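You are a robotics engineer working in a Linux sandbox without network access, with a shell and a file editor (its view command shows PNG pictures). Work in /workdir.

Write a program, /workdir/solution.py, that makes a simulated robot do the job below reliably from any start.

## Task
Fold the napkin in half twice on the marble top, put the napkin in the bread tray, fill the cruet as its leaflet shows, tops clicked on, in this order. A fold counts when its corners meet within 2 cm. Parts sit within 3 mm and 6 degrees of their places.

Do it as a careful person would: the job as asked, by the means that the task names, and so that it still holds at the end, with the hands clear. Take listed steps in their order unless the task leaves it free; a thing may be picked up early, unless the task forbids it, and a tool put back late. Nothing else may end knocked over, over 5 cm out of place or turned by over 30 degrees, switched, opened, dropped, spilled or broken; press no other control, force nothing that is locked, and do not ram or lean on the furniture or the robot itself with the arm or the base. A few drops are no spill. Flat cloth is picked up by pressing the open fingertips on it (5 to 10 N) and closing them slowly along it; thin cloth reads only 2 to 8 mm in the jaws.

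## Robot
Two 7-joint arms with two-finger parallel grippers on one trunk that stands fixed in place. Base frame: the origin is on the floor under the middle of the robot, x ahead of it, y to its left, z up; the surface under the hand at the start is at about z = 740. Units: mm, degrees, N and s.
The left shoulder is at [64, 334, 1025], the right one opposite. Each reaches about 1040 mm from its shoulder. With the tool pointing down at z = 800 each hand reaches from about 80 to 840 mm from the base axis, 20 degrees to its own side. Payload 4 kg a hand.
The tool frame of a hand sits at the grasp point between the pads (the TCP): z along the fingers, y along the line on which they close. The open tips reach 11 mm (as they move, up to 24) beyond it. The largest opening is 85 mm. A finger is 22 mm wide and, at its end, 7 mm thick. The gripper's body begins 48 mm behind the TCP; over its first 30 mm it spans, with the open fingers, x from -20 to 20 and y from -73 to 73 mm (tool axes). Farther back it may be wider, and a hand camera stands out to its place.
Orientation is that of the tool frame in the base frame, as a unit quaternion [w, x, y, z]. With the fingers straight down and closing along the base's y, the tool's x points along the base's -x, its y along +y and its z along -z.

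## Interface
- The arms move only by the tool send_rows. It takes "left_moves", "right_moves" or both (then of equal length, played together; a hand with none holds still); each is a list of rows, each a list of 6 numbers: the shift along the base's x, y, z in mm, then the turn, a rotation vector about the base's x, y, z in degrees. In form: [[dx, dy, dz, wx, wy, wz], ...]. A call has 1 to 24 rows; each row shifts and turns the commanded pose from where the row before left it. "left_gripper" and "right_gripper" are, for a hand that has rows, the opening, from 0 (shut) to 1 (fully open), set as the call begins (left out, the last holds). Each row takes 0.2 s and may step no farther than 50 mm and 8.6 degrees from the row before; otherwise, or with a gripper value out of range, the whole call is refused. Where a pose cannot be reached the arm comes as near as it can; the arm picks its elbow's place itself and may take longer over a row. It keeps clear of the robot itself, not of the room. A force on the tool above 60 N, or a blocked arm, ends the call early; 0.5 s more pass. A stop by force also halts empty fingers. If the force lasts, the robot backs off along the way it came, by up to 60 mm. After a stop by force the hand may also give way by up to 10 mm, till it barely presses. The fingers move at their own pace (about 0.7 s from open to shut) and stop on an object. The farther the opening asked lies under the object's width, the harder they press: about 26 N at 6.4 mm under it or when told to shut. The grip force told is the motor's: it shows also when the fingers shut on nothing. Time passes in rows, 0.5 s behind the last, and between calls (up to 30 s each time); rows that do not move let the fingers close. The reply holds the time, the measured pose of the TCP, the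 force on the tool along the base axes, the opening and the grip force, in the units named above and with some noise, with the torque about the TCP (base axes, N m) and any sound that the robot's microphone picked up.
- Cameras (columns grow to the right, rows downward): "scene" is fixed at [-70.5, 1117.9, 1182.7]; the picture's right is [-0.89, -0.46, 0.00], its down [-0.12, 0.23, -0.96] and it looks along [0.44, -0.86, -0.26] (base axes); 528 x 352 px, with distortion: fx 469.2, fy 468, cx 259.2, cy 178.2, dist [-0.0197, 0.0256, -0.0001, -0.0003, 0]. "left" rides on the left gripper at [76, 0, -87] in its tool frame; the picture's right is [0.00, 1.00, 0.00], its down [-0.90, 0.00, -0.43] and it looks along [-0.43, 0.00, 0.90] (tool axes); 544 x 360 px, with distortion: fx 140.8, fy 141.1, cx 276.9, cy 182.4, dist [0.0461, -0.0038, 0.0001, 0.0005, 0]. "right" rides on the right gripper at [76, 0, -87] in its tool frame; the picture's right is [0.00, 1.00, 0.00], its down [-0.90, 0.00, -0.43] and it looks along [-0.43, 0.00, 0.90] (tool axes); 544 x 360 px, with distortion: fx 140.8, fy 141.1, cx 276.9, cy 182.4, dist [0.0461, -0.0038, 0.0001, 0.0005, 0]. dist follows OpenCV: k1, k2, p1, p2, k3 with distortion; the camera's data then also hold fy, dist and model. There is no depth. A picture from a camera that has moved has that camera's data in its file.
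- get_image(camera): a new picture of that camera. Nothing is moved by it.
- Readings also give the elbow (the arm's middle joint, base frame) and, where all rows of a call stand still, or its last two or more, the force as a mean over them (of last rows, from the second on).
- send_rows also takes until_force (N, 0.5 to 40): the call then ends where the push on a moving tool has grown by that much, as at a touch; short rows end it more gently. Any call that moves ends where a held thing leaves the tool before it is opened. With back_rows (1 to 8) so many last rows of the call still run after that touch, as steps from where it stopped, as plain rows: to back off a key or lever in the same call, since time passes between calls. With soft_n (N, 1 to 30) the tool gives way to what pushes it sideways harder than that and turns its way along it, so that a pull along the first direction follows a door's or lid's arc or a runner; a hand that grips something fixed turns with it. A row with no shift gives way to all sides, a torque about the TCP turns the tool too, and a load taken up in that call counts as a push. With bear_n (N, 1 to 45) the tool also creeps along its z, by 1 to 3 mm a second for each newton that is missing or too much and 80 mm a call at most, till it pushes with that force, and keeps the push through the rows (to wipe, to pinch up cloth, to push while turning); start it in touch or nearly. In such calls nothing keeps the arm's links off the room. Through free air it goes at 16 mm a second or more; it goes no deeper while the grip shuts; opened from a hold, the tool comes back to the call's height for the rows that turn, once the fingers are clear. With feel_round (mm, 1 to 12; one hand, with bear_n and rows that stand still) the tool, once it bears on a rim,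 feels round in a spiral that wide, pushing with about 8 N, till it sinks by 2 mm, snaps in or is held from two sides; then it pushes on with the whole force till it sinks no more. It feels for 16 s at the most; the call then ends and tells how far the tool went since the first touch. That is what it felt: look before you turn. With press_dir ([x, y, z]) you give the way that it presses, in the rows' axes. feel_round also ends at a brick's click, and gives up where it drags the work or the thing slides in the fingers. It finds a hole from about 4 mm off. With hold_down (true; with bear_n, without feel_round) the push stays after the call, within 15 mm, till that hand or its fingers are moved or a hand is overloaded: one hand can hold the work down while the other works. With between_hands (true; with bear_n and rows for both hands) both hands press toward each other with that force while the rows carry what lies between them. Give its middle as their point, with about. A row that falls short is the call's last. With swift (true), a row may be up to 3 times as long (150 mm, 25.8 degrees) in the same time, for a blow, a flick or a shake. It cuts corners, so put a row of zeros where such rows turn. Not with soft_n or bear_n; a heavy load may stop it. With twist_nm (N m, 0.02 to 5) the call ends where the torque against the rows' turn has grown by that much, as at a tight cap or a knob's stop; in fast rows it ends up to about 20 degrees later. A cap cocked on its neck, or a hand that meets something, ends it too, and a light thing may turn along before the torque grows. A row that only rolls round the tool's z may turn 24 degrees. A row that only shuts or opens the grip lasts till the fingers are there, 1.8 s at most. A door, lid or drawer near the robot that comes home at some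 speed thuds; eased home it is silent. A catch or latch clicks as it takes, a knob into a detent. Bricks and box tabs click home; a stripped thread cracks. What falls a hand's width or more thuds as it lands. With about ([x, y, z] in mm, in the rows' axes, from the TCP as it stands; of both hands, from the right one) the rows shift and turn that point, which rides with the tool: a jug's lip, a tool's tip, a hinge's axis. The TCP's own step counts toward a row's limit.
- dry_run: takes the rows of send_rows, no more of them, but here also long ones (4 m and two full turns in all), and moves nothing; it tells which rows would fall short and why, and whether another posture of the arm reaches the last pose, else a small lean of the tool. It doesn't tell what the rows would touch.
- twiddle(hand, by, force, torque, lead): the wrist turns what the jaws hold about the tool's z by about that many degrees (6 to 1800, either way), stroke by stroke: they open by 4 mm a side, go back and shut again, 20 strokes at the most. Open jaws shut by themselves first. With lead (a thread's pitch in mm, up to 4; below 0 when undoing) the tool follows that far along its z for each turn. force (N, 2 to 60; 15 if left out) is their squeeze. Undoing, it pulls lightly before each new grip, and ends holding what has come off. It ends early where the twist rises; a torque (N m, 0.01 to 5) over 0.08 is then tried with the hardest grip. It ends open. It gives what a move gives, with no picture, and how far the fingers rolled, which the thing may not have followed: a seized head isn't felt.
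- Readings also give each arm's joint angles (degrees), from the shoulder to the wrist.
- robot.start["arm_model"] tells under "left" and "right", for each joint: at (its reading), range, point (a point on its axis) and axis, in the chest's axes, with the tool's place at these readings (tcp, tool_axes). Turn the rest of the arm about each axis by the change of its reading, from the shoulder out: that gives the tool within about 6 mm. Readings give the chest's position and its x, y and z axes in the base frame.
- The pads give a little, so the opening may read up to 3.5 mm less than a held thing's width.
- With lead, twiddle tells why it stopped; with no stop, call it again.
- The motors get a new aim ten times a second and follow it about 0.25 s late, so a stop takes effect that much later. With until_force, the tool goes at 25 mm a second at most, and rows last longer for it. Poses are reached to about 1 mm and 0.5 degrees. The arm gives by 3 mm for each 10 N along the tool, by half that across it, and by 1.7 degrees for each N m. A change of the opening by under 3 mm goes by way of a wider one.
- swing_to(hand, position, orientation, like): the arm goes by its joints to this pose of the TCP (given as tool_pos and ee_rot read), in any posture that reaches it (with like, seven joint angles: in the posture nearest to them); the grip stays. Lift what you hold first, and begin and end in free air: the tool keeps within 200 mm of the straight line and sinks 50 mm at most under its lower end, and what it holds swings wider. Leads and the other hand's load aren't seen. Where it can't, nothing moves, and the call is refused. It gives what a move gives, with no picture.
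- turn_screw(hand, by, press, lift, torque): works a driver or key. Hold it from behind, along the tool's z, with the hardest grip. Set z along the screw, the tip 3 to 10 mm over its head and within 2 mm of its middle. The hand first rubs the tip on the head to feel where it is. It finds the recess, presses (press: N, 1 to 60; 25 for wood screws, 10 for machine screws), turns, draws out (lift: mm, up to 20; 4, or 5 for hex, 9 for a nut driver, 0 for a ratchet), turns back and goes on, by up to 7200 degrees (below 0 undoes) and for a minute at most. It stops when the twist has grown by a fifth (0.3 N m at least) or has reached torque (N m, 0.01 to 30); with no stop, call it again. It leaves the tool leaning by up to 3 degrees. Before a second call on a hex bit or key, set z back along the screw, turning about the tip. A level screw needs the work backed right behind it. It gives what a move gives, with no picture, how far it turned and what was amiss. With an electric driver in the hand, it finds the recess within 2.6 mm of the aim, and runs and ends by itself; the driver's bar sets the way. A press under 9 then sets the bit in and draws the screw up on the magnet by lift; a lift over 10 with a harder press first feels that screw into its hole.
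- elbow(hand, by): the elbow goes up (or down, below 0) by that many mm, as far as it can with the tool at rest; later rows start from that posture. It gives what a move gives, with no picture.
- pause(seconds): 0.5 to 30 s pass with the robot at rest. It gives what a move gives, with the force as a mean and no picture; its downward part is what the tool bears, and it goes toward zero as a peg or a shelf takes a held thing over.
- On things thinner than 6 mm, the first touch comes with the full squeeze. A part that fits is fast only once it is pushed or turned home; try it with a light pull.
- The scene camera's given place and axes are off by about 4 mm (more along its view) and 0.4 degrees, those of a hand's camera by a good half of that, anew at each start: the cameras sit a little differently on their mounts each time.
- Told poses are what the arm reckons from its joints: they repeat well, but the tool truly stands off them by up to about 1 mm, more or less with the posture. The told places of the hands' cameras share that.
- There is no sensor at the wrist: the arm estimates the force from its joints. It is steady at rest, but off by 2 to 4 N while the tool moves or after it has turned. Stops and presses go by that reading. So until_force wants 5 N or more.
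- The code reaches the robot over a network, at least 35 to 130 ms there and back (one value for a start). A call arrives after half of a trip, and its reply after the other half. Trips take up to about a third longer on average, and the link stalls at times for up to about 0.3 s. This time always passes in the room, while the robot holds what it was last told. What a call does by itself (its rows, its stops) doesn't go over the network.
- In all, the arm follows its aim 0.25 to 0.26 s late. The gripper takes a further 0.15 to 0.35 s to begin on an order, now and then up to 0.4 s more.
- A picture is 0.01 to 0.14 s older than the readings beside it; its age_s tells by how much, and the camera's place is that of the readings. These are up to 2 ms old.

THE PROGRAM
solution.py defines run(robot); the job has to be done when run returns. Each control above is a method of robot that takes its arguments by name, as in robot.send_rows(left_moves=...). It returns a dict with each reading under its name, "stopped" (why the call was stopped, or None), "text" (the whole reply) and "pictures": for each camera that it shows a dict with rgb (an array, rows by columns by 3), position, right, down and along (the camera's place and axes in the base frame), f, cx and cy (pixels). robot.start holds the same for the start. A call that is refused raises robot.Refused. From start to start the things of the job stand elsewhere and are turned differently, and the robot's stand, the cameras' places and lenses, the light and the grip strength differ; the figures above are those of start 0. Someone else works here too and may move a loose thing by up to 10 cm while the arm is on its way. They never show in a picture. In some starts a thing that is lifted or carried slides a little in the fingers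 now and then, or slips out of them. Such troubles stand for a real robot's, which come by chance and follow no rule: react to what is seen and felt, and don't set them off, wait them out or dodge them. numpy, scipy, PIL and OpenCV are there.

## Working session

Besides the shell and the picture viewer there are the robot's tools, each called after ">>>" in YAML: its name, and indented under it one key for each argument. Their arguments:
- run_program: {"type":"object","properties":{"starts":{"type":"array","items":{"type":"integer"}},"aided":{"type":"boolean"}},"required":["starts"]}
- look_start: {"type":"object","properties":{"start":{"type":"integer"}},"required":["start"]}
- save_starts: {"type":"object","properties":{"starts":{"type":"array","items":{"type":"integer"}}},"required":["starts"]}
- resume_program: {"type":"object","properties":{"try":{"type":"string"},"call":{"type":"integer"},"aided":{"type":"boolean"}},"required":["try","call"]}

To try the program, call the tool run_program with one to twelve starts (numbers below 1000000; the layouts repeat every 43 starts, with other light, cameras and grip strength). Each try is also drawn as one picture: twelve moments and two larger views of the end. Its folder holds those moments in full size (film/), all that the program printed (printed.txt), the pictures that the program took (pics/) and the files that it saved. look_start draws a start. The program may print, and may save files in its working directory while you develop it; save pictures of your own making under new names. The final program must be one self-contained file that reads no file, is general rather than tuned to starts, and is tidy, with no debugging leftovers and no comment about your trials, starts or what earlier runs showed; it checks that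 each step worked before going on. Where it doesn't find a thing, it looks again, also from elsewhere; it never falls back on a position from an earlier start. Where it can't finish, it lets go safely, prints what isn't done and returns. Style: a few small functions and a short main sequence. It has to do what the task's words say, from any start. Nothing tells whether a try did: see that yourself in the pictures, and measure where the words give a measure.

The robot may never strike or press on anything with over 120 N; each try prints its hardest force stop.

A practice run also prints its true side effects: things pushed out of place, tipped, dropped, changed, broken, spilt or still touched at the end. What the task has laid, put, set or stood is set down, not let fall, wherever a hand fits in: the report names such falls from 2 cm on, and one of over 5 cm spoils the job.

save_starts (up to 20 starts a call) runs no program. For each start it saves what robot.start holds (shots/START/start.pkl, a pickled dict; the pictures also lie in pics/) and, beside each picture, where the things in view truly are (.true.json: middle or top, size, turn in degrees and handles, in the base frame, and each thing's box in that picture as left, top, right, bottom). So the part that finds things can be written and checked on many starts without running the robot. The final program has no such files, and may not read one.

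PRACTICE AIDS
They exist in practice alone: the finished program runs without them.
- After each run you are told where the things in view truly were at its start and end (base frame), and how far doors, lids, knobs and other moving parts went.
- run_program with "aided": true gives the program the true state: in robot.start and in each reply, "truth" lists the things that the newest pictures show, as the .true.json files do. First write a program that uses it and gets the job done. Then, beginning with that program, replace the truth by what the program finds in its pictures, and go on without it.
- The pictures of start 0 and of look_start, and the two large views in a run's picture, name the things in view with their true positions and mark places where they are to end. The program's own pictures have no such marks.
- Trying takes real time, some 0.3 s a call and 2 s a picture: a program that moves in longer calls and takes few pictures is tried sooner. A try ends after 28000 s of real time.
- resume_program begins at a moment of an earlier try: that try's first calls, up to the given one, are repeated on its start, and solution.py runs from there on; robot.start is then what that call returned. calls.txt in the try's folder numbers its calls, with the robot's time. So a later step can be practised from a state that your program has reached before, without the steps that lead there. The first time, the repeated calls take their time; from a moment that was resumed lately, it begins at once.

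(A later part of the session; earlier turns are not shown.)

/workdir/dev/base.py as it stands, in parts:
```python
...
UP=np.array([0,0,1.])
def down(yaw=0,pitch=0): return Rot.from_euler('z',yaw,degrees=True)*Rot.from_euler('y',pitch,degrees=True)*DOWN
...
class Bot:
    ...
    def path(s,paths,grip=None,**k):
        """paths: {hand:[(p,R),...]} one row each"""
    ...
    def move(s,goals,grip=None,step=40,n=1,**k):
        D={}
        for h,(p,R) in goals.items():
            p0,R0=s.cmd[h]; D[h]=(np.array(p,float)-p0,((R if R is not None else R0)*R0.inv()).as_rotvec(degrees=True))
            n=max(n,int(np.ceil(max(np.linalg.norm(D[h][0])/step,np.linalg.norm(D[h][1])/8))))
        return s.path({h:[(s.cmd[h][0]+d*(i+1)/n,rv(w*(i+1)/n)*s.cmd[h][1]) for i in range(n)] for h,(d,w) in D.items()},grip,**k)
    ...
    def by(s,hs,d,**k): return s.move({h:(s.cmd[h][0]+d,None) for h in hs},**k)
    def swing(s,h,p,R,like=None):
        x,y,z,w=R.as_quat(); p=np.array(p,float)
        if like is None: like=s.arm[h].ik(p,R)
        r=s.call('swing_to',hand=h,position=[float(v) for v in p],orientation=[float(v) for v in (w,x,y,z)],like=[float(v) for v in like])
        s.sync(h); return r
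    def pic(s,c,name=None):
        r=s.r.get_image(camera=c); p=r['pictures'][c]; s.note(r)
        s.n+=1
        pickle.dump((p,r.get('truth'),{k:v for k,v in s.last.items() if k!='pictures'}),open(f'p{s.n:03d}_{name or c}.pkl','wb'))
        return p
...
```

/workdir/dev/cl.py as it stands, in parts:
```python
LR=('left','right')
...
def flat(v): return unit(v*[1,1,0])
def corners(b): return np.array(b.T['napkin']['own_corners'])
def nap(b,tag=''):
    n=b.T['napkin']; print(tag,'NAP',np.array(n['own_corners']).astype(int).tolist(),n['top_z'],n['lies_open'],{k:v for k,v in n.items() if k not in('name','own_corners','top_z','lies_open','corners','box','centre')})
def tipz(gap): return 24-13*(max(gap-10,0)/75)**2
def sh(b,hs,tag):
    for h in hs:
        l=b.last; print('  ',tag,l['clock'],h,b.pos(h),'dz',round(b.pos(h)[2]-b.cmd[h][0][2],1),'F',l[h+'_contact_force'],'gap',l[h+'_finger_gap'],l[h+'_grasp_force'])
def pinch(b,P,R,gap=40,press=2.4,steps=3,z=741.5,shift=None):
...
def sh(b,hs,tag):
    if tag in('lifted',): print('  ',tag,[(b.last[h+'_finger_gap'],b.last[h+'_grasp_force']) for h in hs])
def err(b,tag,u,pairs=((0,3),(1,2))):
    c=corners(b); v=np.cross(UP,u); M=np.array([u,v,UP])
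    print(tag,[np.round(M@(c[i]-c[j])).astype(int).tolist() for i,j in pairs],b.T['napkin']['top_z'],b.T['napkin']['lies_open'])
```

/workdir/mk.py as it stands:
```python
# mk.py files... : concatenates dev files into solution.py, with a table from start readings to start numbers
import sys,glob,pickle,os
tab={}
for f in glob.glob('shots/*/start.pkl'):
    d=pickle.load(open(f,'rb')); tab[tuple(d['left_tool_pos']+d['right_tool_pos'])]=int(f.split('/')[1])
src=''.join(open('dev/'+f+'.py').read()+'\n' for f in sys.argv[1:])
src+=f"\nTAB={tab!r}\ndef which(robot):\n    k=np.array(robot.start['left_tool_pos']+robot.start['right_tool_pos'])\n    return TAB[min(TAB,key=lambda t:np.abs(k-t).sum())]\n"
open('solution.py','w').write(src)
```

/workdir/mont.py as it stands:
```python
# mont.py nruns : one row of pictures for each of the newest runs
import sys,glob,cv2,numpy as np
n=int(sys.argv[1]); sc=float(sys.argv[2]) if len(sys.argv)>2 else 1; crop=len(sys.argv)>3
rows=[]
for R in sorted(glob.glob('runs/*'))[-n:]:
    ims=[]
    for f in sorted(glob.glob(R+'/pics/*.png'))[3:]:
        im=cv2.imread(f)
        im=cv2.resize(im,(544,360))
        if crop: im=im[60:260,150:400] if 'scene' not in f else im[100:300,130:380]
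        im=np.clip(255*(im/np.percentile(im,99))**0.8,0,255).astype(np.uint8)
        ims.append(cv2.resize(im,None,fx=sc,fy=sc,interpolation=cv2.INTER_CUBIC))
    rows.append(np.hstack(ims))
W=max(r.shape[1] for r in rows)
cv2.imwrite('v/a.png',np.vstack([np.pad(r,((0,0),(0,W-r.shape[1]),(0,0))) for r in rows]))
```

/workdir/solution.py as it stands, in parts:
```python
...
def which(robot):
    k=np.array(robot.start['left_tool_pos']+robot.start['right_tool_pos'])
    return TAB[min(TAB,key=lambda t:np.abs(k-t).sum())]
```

>>> run_program:
  starts: [4,47,90,133,176,219,262,305]
  aided: true

```text
start 4: the program ran to its end; ended at 34 s after 19 calls; force stops 0; side effects: none; picture: runs/010_start4/film.png
truly, at the start (base frame, mm): napkin middle [571.0, 44.0, 741.0], its own corners [[408.0, 170.0, 741.0], [437.0, -112.0, 741.0], [734.0, -90.0, 741.0], [703.0, 206.0, 741.0]], 100% lying open; marble top top [643.0, -15.0, 740.0], turned -90.0 degrees; tray top [591.0, 344.0, 745.0], turned -78.0 degrees; cruet stand middle [644.0, -218.0, 751.0], turned -98.0 degrees; oil bottle middle [688.0, -409.0, 791.0], turned -66.0 degrees; salt shaker middle [442.0, -238.0, 775.0], turned 155.0 degrees; chilli pot middle [503.0, -306.0, 767.0], turned -88.0 degrees; cheese pot middle [520.0, -192.0, 767.0], turned 4.0 degrees; bottle cap middle [530.0, -428.0, 748.0], turned -21.0 degrees; shaker top middle [364.0, -60.0, 749.0], turned -80.0 degrees; chilli pot lid middle [423.0, -424.0, 747.0], turned -40.0 degrees; cheese pot lid middle [613.0, -369.0, 747.0], turned 175.0 degrees; bread tray middle [591.0, 344.0, 757.0], turned -78.0 degrees
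truly, at the end (base frame, mm): napkin middle [635.0, 49.0, 742.0], its own corners [[685.0, 203.0, 754.0], [718.0, -89.0, 756.0], [721.0, -89.0, 741.0], [684.0, 204.0, 741.0]], 51% lying open; marble top top [643.0, -15.0, 740.0], turned -90.0 degrees; tray top [591.0, 344.0, 745.0], turned -78.0 degrees; cruet stand middle [644.0, -218.0, 751.0], turned -98.0 degrees; oil bottle middle [688.0, -409.0, 791.0], turned -66.0 degrees; salt shaker middle [442.0, -238.0, 775.0], turned 155.0 degrees; chilli pot middle [503.0, -306.0, 767.0], turned -88.0 degrees; cheese pot middle [520.0, -192.0, 767.0], turned 4.0 degrees; bottle cap middle [530.0, -428.0, 748.0], turned -21.0 degrees; shaker top middle [364.0, -60.0, 749.0], turned -80.0 degrees; chilli pot lid middle [423.0, -424.0, 747.0], turned -40.0 degrees; cheese pot lid middle [613.0, -369.0, 747.0], turned 175.0 degrees; cruet leaflet middle [851.0, -196.0, 873.0], turned -87.0 degrees; bread tray middle [591.0, 344.0, 757.0], turned -78.0 degrees; label feeder middle [641.0, 548.0, 777.0], turned -90.0 degrees; label middle [588.0, 548.0, 816.0], turned -90.0 degrees
VAR sweep 5 28
pinched NAP [[424, 170, 741], [452, -110, 741], [719, -92, 741], [686, 206, 741]] 755.0 0.96 {}
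lifted NAP [[421, 177, 758], [451, -116, 759], [717, -91, 741], [686, 204, 741]] 774.0 0.95 {}
   lifted [(2.4, 3.9), (2.4, 3.5)]
end [[-25, -1, 4], [-27, 2, 6]] 761.0 0.48
open [[-39, 0, 3], [-40, -1, 3]] 756.0 0.48
swept [[-14, -3, 15], [-19, 2, 8]] 756.0 0.49
up [[1, -1, 13], [-3, 0, 15]] 756.0 0.51

start 47: the program ran to its end; ended at 39 s after 17 calls; force stops 0; side effects: none; picture: runs/010_start47/film.png
truly, at the start (base frame, mm): napkin middle [571.0, 44.0, 741.0], its own corners [[408.0, 170.0, 741.0], [437.0, -112.0, 741.0], [734.0, -90.0, 741.0], [703.0, 206.0, 741.0]], 100% lying open; marble top top [643.0, -15.0, 740.0], turned -90.0 degrees; tray top [591.0, 344.0, 745.0], turned -78.0 degrees; cruet stand middle [644.0, -218.0, 751.0], turned -98.0 degrees; oil bottle middle [688.0, -409.0, 791.0], turned -66.0 degrees; salt shaker middle [442.0, -238.0, 775.0], turned 155.0 degrees; chilli pot middle [503.0, -306.0, 767.0], turned -88.0 degrees; cheese pot middle [520.0, -192.0, 767.0], turned 4.0 degrees; bottle cap middle [530.0, -428.0, 748.0], turned -21.0 degrees; shaker top middle [364.0, -60.0, 749.0], turned -80.0 degrees; chilli pot lid middle [423.0, -424.0, 747.0], turned -40.0 degrees; cheese pot lid middle [613.0, -369.0, 747.0], turned 175.0 degrees; bread tray middle [591.0, 344.0, 757.0], turned -78.0 degrees; cruet leaflet middle [851.0, -196.0, 873.0], turned -87.0 degrees
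truly, at the end (base frame, mm): napkin middle [638.0, 49.0, 742.0], its own corners [[658.0, 201.0, 743.0], [685.0, -97.0, 743.0], [716.0, -92.0, 741.0], [685.0, 203.0, 741.0]], 47% lying open; marble top top [643.0, -15.0, 740.0], turned -90.0 degrees; tray top [591.0, 344.0, 745.0], turned -78.0 degrees; cruet stand middle [644.0, -218.0, 751.0], turned -98.0 degrees; oil bottle middle [688.0, -409.0, 791.0], turned -66.0 degrees; salt shaker middle [442.0, -238.0, 775.0], turned 155.0 degrees; chilli pot middle [503.0, -306.0, 767.0], turned -88.0 degrees; cheese pot middle [520.0, -192.0, 767.0], turned 4.0 degrees; bottle cap middle [530.0, -428.0, 748.0], turned -21.0 degrees; shaker top middle [364.0, -60.0, 749.0], turned -80.0 degrees; chilli pot lid middle [423.0, -424.0, 747.0], turned -40.0 degrees; cheese pot lid middle [613.0, -369.0, 747.0], turned 175.0 degrees; cruet leaflet middle [851.0, -196.0, 873.0], turned -87.0 degrees; bread tray middle [591.0, 344.0, 757.0], turned -78.0 degrees; label middle [588.0, 548.0, 816.0], turned -90.0 degrees; label feeder middle [641.0, 548.0, 777.0], turned -90.0 degrees
VAR air 25 28
pinched NAP [[423, 170, 741], [452, -110, 741], [719, -93, 741], [688, 205, 741]] 755.0 0.96 {}
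lifted NAP [[422, 177, 758], [451, -116, 759], [717, -92, 741], [687, 203, 741]] 773.0 0.95 {}
   lifted [(2.0, 21.7), (2.0, 21.8)]
end [[-25, -2, 24], [-27, 1, 24]] 780.0 0.46
open [[-27, 1, 2], [-31, -2, 2]] 753.0 0.47
up [[-27, 1, 2], [-31, -2, 2]] 753.0 0.47

start 90: the program ran to its end; ended at 40 s after 17 calls; force stops 0; side effects: none; picture: runs/010_start90/film.png
truly, at the start (base frame, mm): napkin middle [571.0, 44.0, 741.0], its own corners [[408.0, 170.0, 741.0], [437.0, -112.0, 741.0], [734.0, -90.0, 741.0], [703.0, 206.0, 741.0]], 100% lying open; marble top top [643.0, -15.0, 740.0], turned -90.0 degrees; tray top [591.0, 344.0, 745.0], turned -78.0 degrees; cruet stand middle [644.0, -218.0, 751.0], turned -98.0 degrees; oil bottle middle [688.0, -409.0, 791.0], turned -66.0 degrees; salt shaker middle [442.0, -238.0, 775.0], turned 155.0 degrees; chilli pot middle [503.0, -306.0, 767.0], turned -88.0 degrees; cheese pot middle [520.0, -192.0, 767.0], turned 4.0 degrees; bottle cap middle [530.0, -428.0, 748.0], turned -21.0 degrees; shaker top middle [364.0, -60.0, 749.0], turned -80.0 degrees; chilli pot lid middle [423.0, -424.0, 747.0], turned -40.0 degrees; cheese pot lid middle [613.0, -369.0, 747.0], turned 175.0 degrees; bread tray middle [591.0, 344.0, 757.0], turned -78.0 degrees; cruet leaflet middle [851.0, -196.0, 873.0], turned -87.0 degrees
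truly, at the end (base frame, mm): napkin middle [637.0, 49.0, 742.0], its own corners [[640.0, 198.0, 743.0], [662.0, -97.0, 743.0], [716.0, -92.0, 741.0], [685.0, 204.0, 741.0]], 47% lying open; marble top top [643.0, -15.0, 740.0], turned -90.0 degrees; tray top [591.0, 344.0, 745.0], turned -78.0 degrees; cruet stand middle [644.0, -218.0, 751.0], turned -98.0 degrees; oil bottle middle [688.0, -409.0, 791.0], turned -66.0 degrees; salt shaker middle [442.0, -238.0, 775.0], turned 155.0 degrees; chilli pot middle [503.0, -306.0, 767.0], turned -88.0 degrees; cheese pot middle [520.0, -192.0, 767.0], turned 4.0 degrees; bottle cap middle [530.0, -428.0, 748.0], turned -21.0 degrees; shaker top middle [364.0, -60.0, 749.0], turned -80.0 degrees; chilli pot lid middle [423.0, -424.0, 747.0], turned -40.0 degrees; cheese pot lid middle [613.0, -369.0, 747.0], turned 175.0 degrees; cruet leaflet middle [851.0, -196.0, 873.0], turned -87.0 degrees; bread tray middle [591.0, 344.0, 757.0], turned -78.0 degrees; label middle [588.0, 548.0, 816.0], turned -90.0 degrees; label feeder middle [641.0, 548.0, 777.0], turned -90.0 degrees
VAR air 50 35
pinched NAP [[422, 171, 741], [452, -110, 741], [718, -93, 741], [686, 204, 741]] 755.0 0.96 {}
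lifted NAP [[420, 177, 758], [452, -116, 759], [717, -92, 741], [686, 204, 741]] 773.0 0.95 {}
   lifted [(2.2, 7.4), (1.9, 36.0)]
end [[-33, -2, 49], [-34, 1, 50]] 805.0 0.47
open [[-45, -2, 2], [-54, 0, 2]] 757.0 0.47
up [[-45, -2, 2], [-54, 0, 2]] 757.0 0.47

start 133: the program ran to its end; ended at 27 s after 17 calls; force stops 0; side effects: none; picture: runs/010_start133/film.png
truly, at the start (base frame, mm): napkin middle [571.0, 44.0, 741.0], its own corners [[408.0, 170.0, 741.0], [437.0, -112.0, 741.0], [734.0, -90.0, 741.0], [703.0, 206.0, 741.0]], 100% lying open; marble top top [643.0, -15.0, 740.0], turned -90.0 degrees; tray top [591.0, 344.0, 745.0], turned -78.0 degrees; cruet stand middle [644.0, -218.0, 751.0], turned -98.0 degrees; oil bottle middle [688.0, -409.0, 791.0], turned -66.0 degrees; salt shaker middle [442.0, -238.0, 775.0], turned 155.0 degrees; chilli pot middle [503.0, -306.0, 767.0], turned -88.0 degrees; cheese pot middle [520.0, -192.0, 767.0], turned 4.0 degrees; bottle cap middle [530.0, -428.0, 748.0], turned -21.0 degrees; shaker top middle [364.0, -60.0, 749.0], turned -80.0 degrees; chilli pot lid middle [423.0, -424.0, 747.0], turned -40.0 degrees; cheese pot lid middle [613.0, -369.0, 747.0], turned 175.0 degrees; bread tray middle [591.0, 344.0, 757.0], turned -78.0 degrees
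truly, at the end (base frame, mm): napkin middle [629.0, 32.0, 744.0], its own corners [[484.0, 67.0, 741.0], [700.0, -76.0, 742.0], [750.0, -83.0, 741.0], [677.0, 206.0, 741.0]], 58% lying open; marble top top [643.0, -15.0, 740.0], turned -90.0 degrees; tray top [591.0, 344.0, 745.0], turned -78.0 degrees; cruet stand middle [644.0, -218.0, 751.0], turned -98.0 degrees; oil bottle middle [688.0, -409.0, 791.0], turned -66.0 degrees; salt shaker middle [442.0, -238.0, 775.0], turned 155.0 degrees; chilli pot middle [503.0, -306.0, 767.0], turned -88.0 degrees; cheese pot middle [520.0, -192.0, 767.0], turned 4.0 degrees; bottle cap middle [530.0, -428.0, 748.0], turned -21.0 degrees; shaker top middle [364.0, -60.0, 749.0], turned -80.0 degrees; chilli pot lid middle [423.0, -424.0, 747.0], turned -40.0 degrees; cheese pot lid middle [613.0, -369.0, 747.0], turned 175.0 degrees; cruet leaflet middle [851.0, -196.0, 873.0], turned -87.0 degrees; bread tray middle [591.0, 344.0, 757.0], turned -78.0 degrees; label feeder middle [641.0, 548.0, 777.0], turned -90.0 degrees; label middle [588.0, 548.0, 816.0], turned -90.0 degrees
VAR diag 6 20
pinched NAP [[426, 155, 740], [450, -96, 740], [727, -88, 741], [695, 206, 741]] 751.0 0.99 {}
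lifted NAP [[410, 168, 741], [451, -96, 752], [727, -88, 741], [695, 206, 741]] 769.0 0.99 {}
   lifted [(0.0, 21.4), (2.0, 26.6)]
end [[-206, -120, 0], [-50, 16, 1]] 763.0 0.58
open [[-206, -120, 0], [-50, 14, 1]] 763.0 0.58
up [[-206, -120, 0], [-49, 12, 1]] 763.0 0.58

start 176: the program ran to its end; ended at 39 s after 17 calls; force stops 0; side effects: none; picture: runs/010_start176/film.png
truly, at the start (base frame, mm): napkin middle [571.0, 44.0, 741.0], its own corners [[408.0, 170.0, 741.0], [437.0, -112.0, 741.0], [734.0, -90.0, 741.0], [703.0, 206.0, 741.0]], 100% lying open; marble top top [643.0, -15.0, 740.0], turned -90.0 degrees; tray top [591.0, 344.0, 745.0], turned -78.0 degrees; cruet stand middle [644.0, -218.0, 751.0], turned -98.0 degrees; oil bottle middle [688.0, -409.0, 791.0], turned -66.0 degrees; salt shaker middle [442.0, -238.0, 775.0], turned 155.0 degrees; chilli pot middle [503.0, -306.0, 767.0], turned -88.0 degrees; cheese pot middle [520.0, -192.0, 767.0], turned 4.0 degrees; bottle cap middle [530.0, -428.0, 748.0], turned -21.0 degrees; shaker top middle [364.0, -60.0, 749.0], turned -80.0 degrees; chilli pot lid middle [423.0, -424.0, 747.0], turned -40.0 degrees; cheese pot lid middle [613.0, -369.0, 747.0], turned 175.0 degrees; bread tray middle [591.0, 344.0, 757.0], turned -78.0 degrees; cruet leaflet middle [851.0, -196.0, 873.0], turned -87.0 degrees; label middle [588.0, 548.0, 816.0], turned -90.0 degrees
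truly, at the end (base frame, mm): napkin middle [629.0, 20.0, 744.0], its own corners [[472.0, 35.0, 741.0], [696.0, -90.0, 743.0], [741.0, -96.0, 741.0], [677.0, 197.0, 741.0]], 59% lying open; marble top top [643.0, -15.0, 740.0], turned -90.0 degrees; tray top [591.0, 344.0, 745.0], turned -78.0 degrees; cruet stand middle [644.0, -218.0, 751.0], turned -98.0 degrees; oil bottle middle [688.0, -409.0, 791.0], turned -66.0 degrees; salt shaker middle [442.0, -238.0, 775.0], turned 155.0 degrees; chilli pot middle [503.0, -306.0, 767.0], turned -88.0 degrees; cheese pot middle [520.0, -192.0, 767.0], turned 4.0 degrees; bottle cap middle [530.0, -428.0, 748.0], turned -21.0 degrees; shaker top middle [364.0, -60.0, 749.0], turned -80.0 degrees; chilli pot lid middle [423.0, -424.0, 747.0], turned -40.0 degrees; cheese pot lid middle [613.0, -369.0, 747.0], turned 175.0 degrees; cruet leaflet middle [851.0, -196.0, 873.0], turned -87.0 degrees; bread tray middle [591.0, 344.0, 757.0], turned -78.0 degrees; label feeder middle [641.0, 548.0, 777.0], turned -90.0 degrees; label middle [588.0, 548.0, 816.0], turned -90.0 degrees
VAR diag 25 20
pinched NAP [[426, 155, 740], [451, -96, 740], [726, -92, 741], [694, 203, 741]] 753.0 0.98 {}
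lifted NAP [[406, 165, 741], [451, -95, 751], [724, -94, 741], [692, 201, 741]] 771.0 0.99 {}
   lifted [(0.0, 35.5), (1.9, 43.4)]
end [[-220, -141, 0], [-42, 26, 18]] 777.0 0.59
open [[-220, -141, 0], [-48, 15, 6]] 773.0 0.59
up [[-220, -141, 0], [-44, 10, 2]] 766.0 0.59

start 219: the program ran to its end; ended at 37 s after 17 calls; force stops 0; side effects: none; picture: runs/010_start219/film.png
truly, at the start (base frame, mm): napkin middle [571.0, 44.0, 741.0], its own corners [[408.0, 170.0, 741.0], [437.0, -112.0, 741.0], [734.0, -90.0, 741.0], [703.0, 206.0, 741.0]], 100% lying open; marble top top [643.0, -15.0, 740.0], turned -90.0 degrees; tray top [591.0, 344.0, 745.0], turned -78.0 degrees; cruet stand middle [644.0, -218.0, 751.0], turned -98.0 degrees; oil bottle middle [688.0, -409.0, 791.0], turned -66.0 degrees; salt shaker middle [442.0, -238.0, 775.0], turned 155.0 degrees; chilli pot middle [503.0, -306.0, 767.0], turned -88.0 degrees; cheese pot middle [520.0, -192.0, 767.0], turned 4.0 degrees; bottle cap middle [530.0, -428.0, 748.0], turned -21.0 degrees; shaker top middle [364.0, -60.0, 749.0], turned -80.0 degrees; chilli pot lid middle [423.0, -424.0, 747.0], turned -40.0 degrees; cheese pot lid middle [613.0, -369.0, 747.0], turned 175.0 degrees; bread tray middle [591.0, 344.0, 757.0], turned -78.0 degrees; label middle [588.0, 548.0, 816.0], turned -90.0 degrees
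truly, at the end (base frame, mm): napkin middle [630.0, 22.0, 746.0], its own corners [[542.0, 112.0, 742.0], [690.0, -58.0, 755.0], [720.0, -96.0, 741.0], [671.0, 198.0, 742.0]], 48% lying open; marble top top [643.0, -15.0, 740.0], turned -90.0 degrees; tray top [591.0, 344.0, 745.0], turned -78.0 degrees; cruet stand middle [644.0, -218.0, 751.0], turned -98.0 degrees; oil bottle middle [688.0, -409.0, 791.0], turned -66.0 degrees; salt shaker middle [442.0, -238.0, 775.0], turned 155.0 degrees; chilli pot middle [503.0, -306.0, 767.0], turned -88.0 degrees; cheese pot middle [520.0, -192.0, 767.0], turned 4.0 degrees; bottle cap middle [530.0, -428.0, 748.0], turned -21.0 degrees; shaker top middle [364.0, -60.0, 749.0], turned -80.0 degrees; chilli pot lid middle [423.0, -424.0, 747.0], turned -40.0 degrees; cheese pot lid middle [613.0, -369.0, 747.0], turned 175.0 degrees; cruet leaflet middle [851.0, -196.0, 873.0], turned -87.0 degrees; bread tray middle [591.0, 344.0, 757.0], turned -78.0 degrees; label feeder middle [641.0, 548.0, 777.0], turned -90.0 degrees; label middle [588.0, 548.0, 816.0], turned -90.0 degrees
VAR diagturn 6 20
pinched NAP [[426, 155, 740], [450, -97, 740], [724, -89, 741], [692, 206, 741]] 752.0 0.98 {}
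lifted NAP [[409, 166, 741], [452, -94, 752], [724, -92, 741], [691, 204, 741]] 770.0 0.99 {}
   lifted [(0.0, 35.1), (2.0, 15.5)]
end [[-134, -74, 0], [-23, 39, 3]] 768.0 0.47
open [[-137, -73, 0], [-33, 47, 6]] 769.0 0.47
up [[-137, -73, 0], [-27, 41, 14]] 769.0 0.48

start 262: the program ran to its end; ended at 42 s after 17 calls; force stops 0; side effects: none; picture: runs/010_start262/film.png
truly, at the start (base frame, mm): napkin middle [571.0, 44.0, 741.0], its own corners [[408.0, 170.0, 741.0], [437.0, -112.0, 741.0], [734.0, -90.0, 741.0], [703.0, 206.0, 741.0]], 100% lying open; marble top top [643.0, -15.0, 740.0], turned -90.0 degrees; tray top [591.0, 344.0, 745.0], turned -78.0 degrees; cruet stand middle [644.0, -218.0, 751.0], turned -98.0 degrees; oil bottle middle [688.0, -409.0, 791.0], turned -66.0 degrees; salt shaker middle [442.0, -238.0, 775.0], turned 155.0 degrees; chilli pot middle [503.0, -306.0, 767.0], turned -88.0 degrees; cheese pot middle [520.0, -192.0, 767.0], turned 4.0 degrees; bottle cap middle [530.0, -428.0, 748.0], turned -21.0 degrees; shaker top middle [364.0, -60.0, 749.0], turned -80.0 degrees; chilli pot lid middle [423.0, -424.0, 747.0], turned -40.0 degrees; cheese pot lid middle [613.0, -369.0, 747.0], turned 175.0 degrees; bread tray middle [591.0, 344.0, 757.0], turned -78.0 degrees; cruet leaflet middle [851.0, -196.0, 873.0], turned -87.0 degrees
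truly, at the end (base frame, mm): napkin middle [663.0, 51.0, 743.0], its own corners [[665.0, 180.0, 742.0], [693.0, -80.0, 743.0], [728.0, -91.0, 741.0], [697.0, 204.0, 741.0]], 44% lying open; marble top top [643.0, -15.0, 740.0], turned -90.0 degrees; tray top [591.0, 344.0, 745.0], turned -78.0 degrees; cruet stand middle [644.0, -218.0, 751.0], turned -98.0 degrees; oil bottle middle [688.0, -409.0, 791.0], turned -66.0 degrees; salt shaker middle [442.0, -238.0, 775.0], turned 155.0 degrees; chilli pot middle [503.0, -306.0, 767.0], turned -88.0 degrees; cheese pot middle [520.0, -192.0, 767.0], turned 4.0 degrees; bottle cap middle [530.0, -428.0, 748.0], turned -21.0 degrees; shaker top middle [364.0, -60.0, 749.0], turned -80.0 degrees; chilli pot lid middle [423.0, -424.0, 747.0], turned -40.0 degrees; cheese pot lid middle [613.0, -369.0, 747.0], turned 175.0 degrees; cruet leaflet middle [851.0, -196.0, 873.0], turned -87.0 degrees; bread tray middle [591.0, 344.0, 757.0], turned -78.0 degrees; label feeder middle [641.0, 548.0, 777.0], turned -90.0 degrees; label middle [588.0, 548.0, 816.0], turned -90.0 degrees
VAR side 8 20
pinched NAP [[411, 152, 740], [438, -94, 741], [732, -92, 741], [702, 205, 741]] 754.0 0.98 {}
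lifted NAP [[410, 152, 758], [437, -95, 759], [728, -92, 741], [699, 205, 741]] 773.0 0.97 {}
   lifted [(3.9, 4.7), (3.5, 5.0)]
end [[-32, -25, 7], [-34, 24, 8]] 763.0 0.44
open [[-34, -28, 1], [-34, 14, 2]] 764.0 0.44
up [[-34, -21, 1], [-34, 14, 2]] 762.0 0.44

start 305: the program ran to its end; ended at 33 s after 17 calls; force stops 0; side effects: none; picture: runs/010_start305/film.png
truly, at the start (base frame, mm): napkin middle [571.0, 44.0, 741.0], its own corners [[408.0, 170.0, 741.0], [437.0, -112.0, 741.0], [734.0, -90.0, 741.0], [703.0, 206.0, 741.0]], 100% lying open; marble top top [643.0, -15.0, 740.0], turned -90.0 degrees; tray top [591.0, 344.0, 745.0], turned -78.0 degrees; cruet stand middle [644.0, -218.0, 751.0], turned -98.0 degrees; oil bottle middle [688.0, -409.0, 791.0], turned -66.0 degrees; salt shaker middle [442.0, -238.0, 775.0], turned 155.0 degrees; chilli pot middle [503.0, -306.0, 767.0], turned -88.0 degrees; cheese pot middle [520.0, -192.0, 767.0], turned 4.0 degrees; bottle cap middle [530.0, -428.0, 748.0], turned -21.0 degrees; shaker top middle [364.0, -60.0, 749.0], turned -80.0 degrees; chilli pot lid middle [423.0, -424.0, 747.0], turned -40.0 degrees; cheese pot lid middle [613.0, -369.0, 747.0], turned 175.0 degrees; cruet leaflet middle [851.0, -196.0, 873.0], turned -87.0 degrees; bread tray middle [591.0, 344.0, 757.0], turned -78.0 degrees
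truly, at the end (base frame, mm): napkin middle [626.0, 49.0, 742.0], its own corners [[637.0, 200.0, 743.0], [665.0, -97.0, 743.0], [716.0, -91.0, 741.0], [685.0, 203.0, 741.0]], 51% lying open; marble top top [643.0, -15.0, 740.0], turned -90.0 degrees; tray top [591.0, 344.0, 745.0], turned -78.0 degrees; cruet stand middle [644.0, -218.0, 751.0], turned -98.0 degrees; oil bottle middle [688.0, -409.0, 791.0], turned -66.0 degrees; salt shaker middle [442.0, -238.0, 775.0], turned 155.0 degrees; chilli pot middle [503.0, -306.0, 767.0], turned -88.0 degrees; cheese pot middle [520.0, -192.0, 767.0], turned 4.0 degrees; bottle cap middle [530.0, -428.0, 748.0], turned -21.0 degrees; shaker top middle [364.0, -60.0, 749.0], turned -80.0 degrees; chilli pot lid middle [423.0, -424.0, 747.0], turned -40.0 degrees; cheese pot lid middle [613.0, -369.0, 747.0], turned 175.0 degrees; cruet leaflet middle [851.0, -196.0, 873.0], turned -87.0 degrees; bread tray middle [591.0, 344.0, 757.0], turned -78.0 degrees; label feeder middle [641.0, 548.0, 777.0], turned -90.0 degrees; label middle [588.0, 548.0, 816.0], turned -90.0 degrees
VAR airmove 25 45
pinched NAP [[423, 171, 741], [451, -110, 741], [718, -92, 741], [686, 206, 741]] 755.0 0.97 {}
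lifted NAP [[421, 177, 759], [451, -116, 759], [717, -92, 741], [686, 204, 741]] 774.0 0.95 {}
   lifted [(2.1, 37.5), (2.1, 37.9)]
end [[-43, 0, 25], [-45, 0, 25]] 781.0 0.51
open [[-48, 2, 2], [-51, -1, 2]] 754.0 0.51
up [[-48, 2, 2], [-51, -1, 2]] 754.0 0.51
```

```bash
cd /workdir; ls -d runs/* | tail -8; python3 mont.py 8 1.0 c
```

```text
runs/010_start133
runs/010_start176
runs/010_start219
runs/010_start262
runs/010_start305
runs/010_start4
runs/010_start47
runs/010_start90
```

View /workdir/v/a.png

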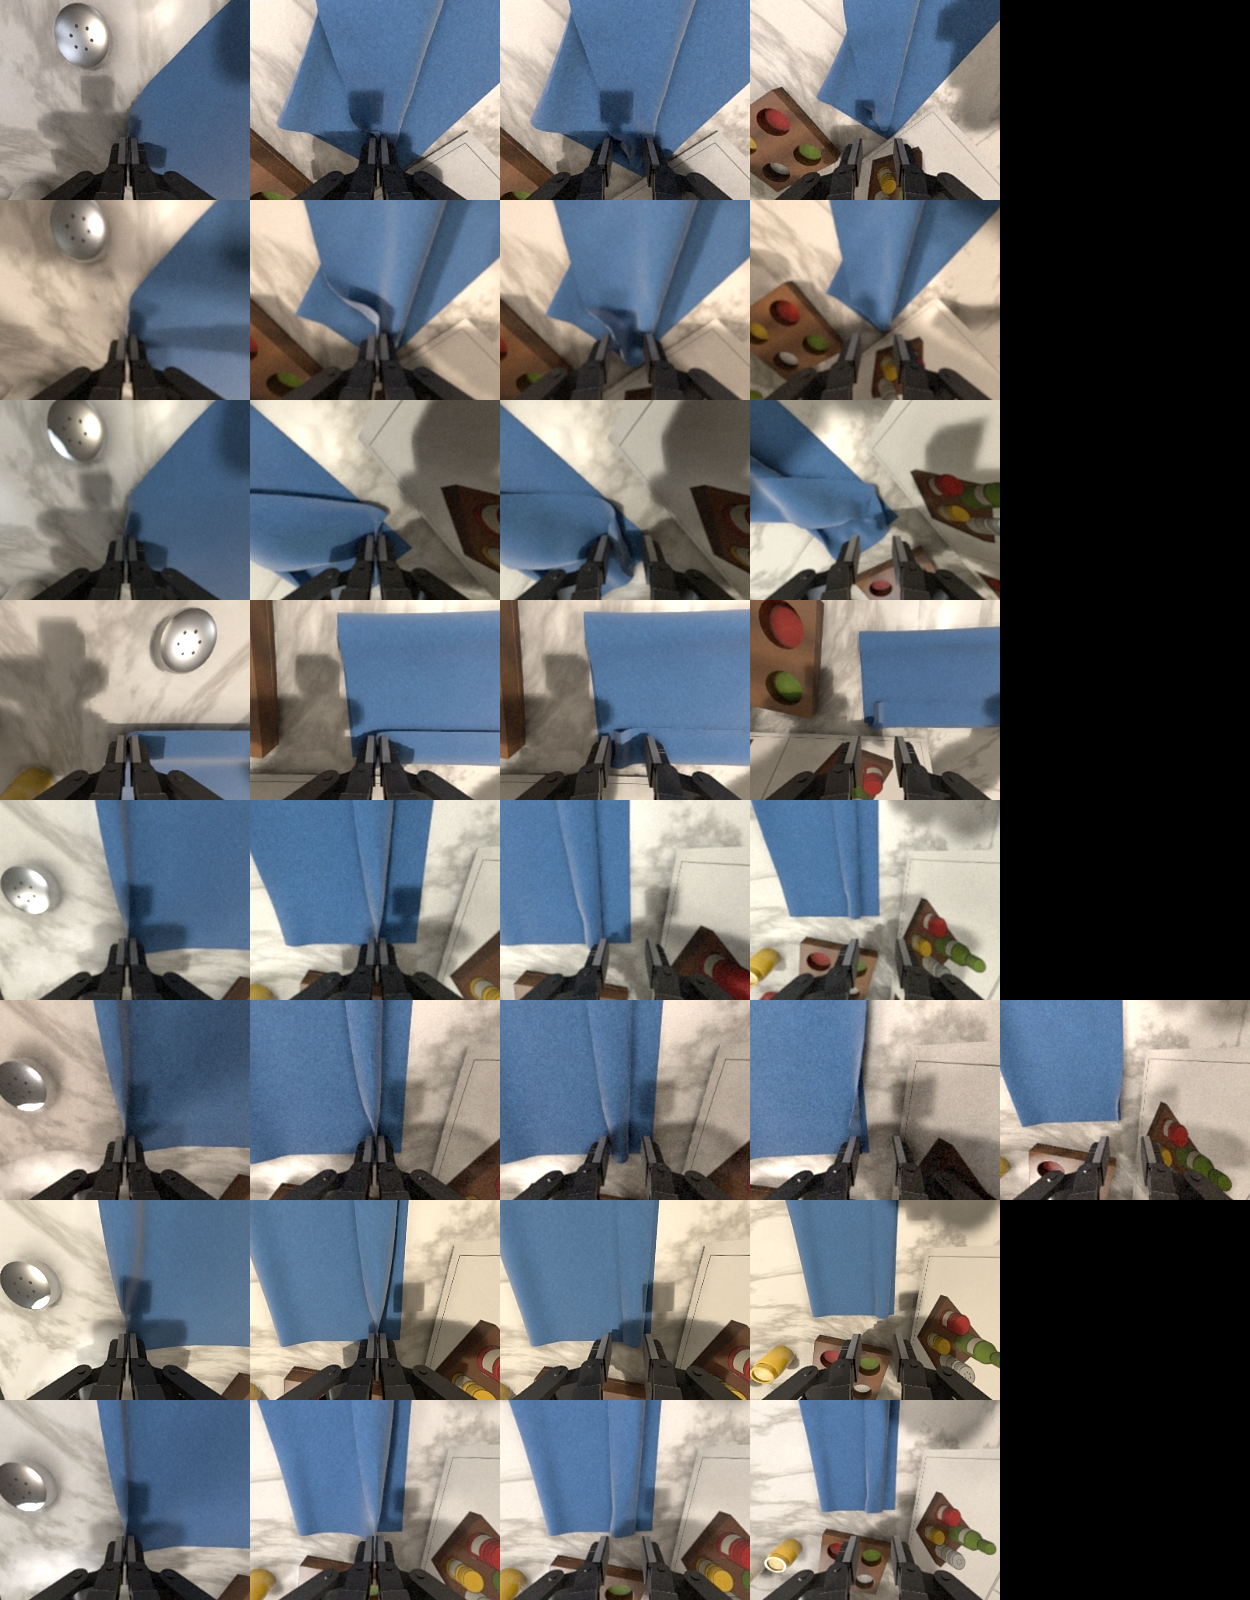

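```bash
cd /workdir; cat > dev/e3.py <<'E'
def run(robot):
    b=Bot(robot); t=time.time(); s=which(robot)
    lift,g,tip1,L1,tip2,L2={4:(150,26,746.5,42,746,50),47:(150,26,744.5,60,0,0),90:(180,16,746.5,45,745,50),133:(180,40,743.5,60,0,0),176:(120,16,748,40,744,50),219:(150,26,742.5,65,0,0)}[s]; print('VAR',lift,g,tip1,L1,tip2,L2)
    b.swing('right',[450,-150,950],down(-90))
    b.swing('left',[450,200,950],down(-90+180))
    c=corners(b)
    u=flat(c[3]-c[0]+c[2]-c[1]); v=np.cross(UP,u); a=np.degrees(np.arctan2(u[1],u[0]))
    iu,iv,gap=(14,14,38)
    P={'left':c[0]+iu*u-iv*v,'right':c[1]+iu*u+iv*v}
    R={'left':down(a+90),'right':down(a-90)}
    pinch(b,P,R,gap=gap)
    b.move({'left':(b.cmd['left'][0]+20*UP+6*v,None),'right':(b.cmd['right'][0]+20*UP-6*v,None)},n=3,grip=0); sh(b,LR,'lifted')
    b.by(LR,(lift-20)*UP,step=15); nap(b,'high'); b.pic('right')
    c=corners(b); m=(c[2]+c[3])/2; w=(b.cmd['left'][0]-b.cmd['right'][0])@v/2; back=40
    B={'left':m+w*v+(24+6)*UP-back*u,'right':m-w*v+(24+6)*UP-back*u}
    A={h:b.cmd[h][0] for h in LR}; n=16
    b.path({h:[(np.r_[(A[h]+(B[h]-A[h])*np.sin(np.pi/2*k/n))[:2],B[h][2]+(A[h][2]-B[h][2])*(1+np.cos(np.pi*k/n))/2],R[h]) for k in range(1,n+1)] for h in LR})
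    err(b,'end',u); nap(b); b.pic('right')
    b.by(LR,[0,0,0],n=3,grip=g/85)
    b.by(LR,(tip1+tipz(g)-b.cmd['left'][0][2])*UP,n=2)
    err(b,'open',u)
    b.by(LR,L1*u,n=8); err(b,'swept',u); b.pic('right')
    b.by(LR,[0,0,30],n=3); err(b,'up',u); b.pic('right')
    if L2:
        b.by(LR,(15-L1)*u-0*UP,n=2); b.by(LR,(tip2+tipz(g)-b.cmd['left'][0][2])*UP-g/2*u,n=3); b.by(LR,(L2+g/2)*u,n=8); err(b,'swept2',u)
        b.by(LR,[0,0,30],n=3); err(b,'up',u); b.pic('right')
    b.by(LR,[0,0,80],n=3); b.pic('right'); err(b,'up',u)
E
python3 mk.py base cl e3
```

```text
(no output)
```

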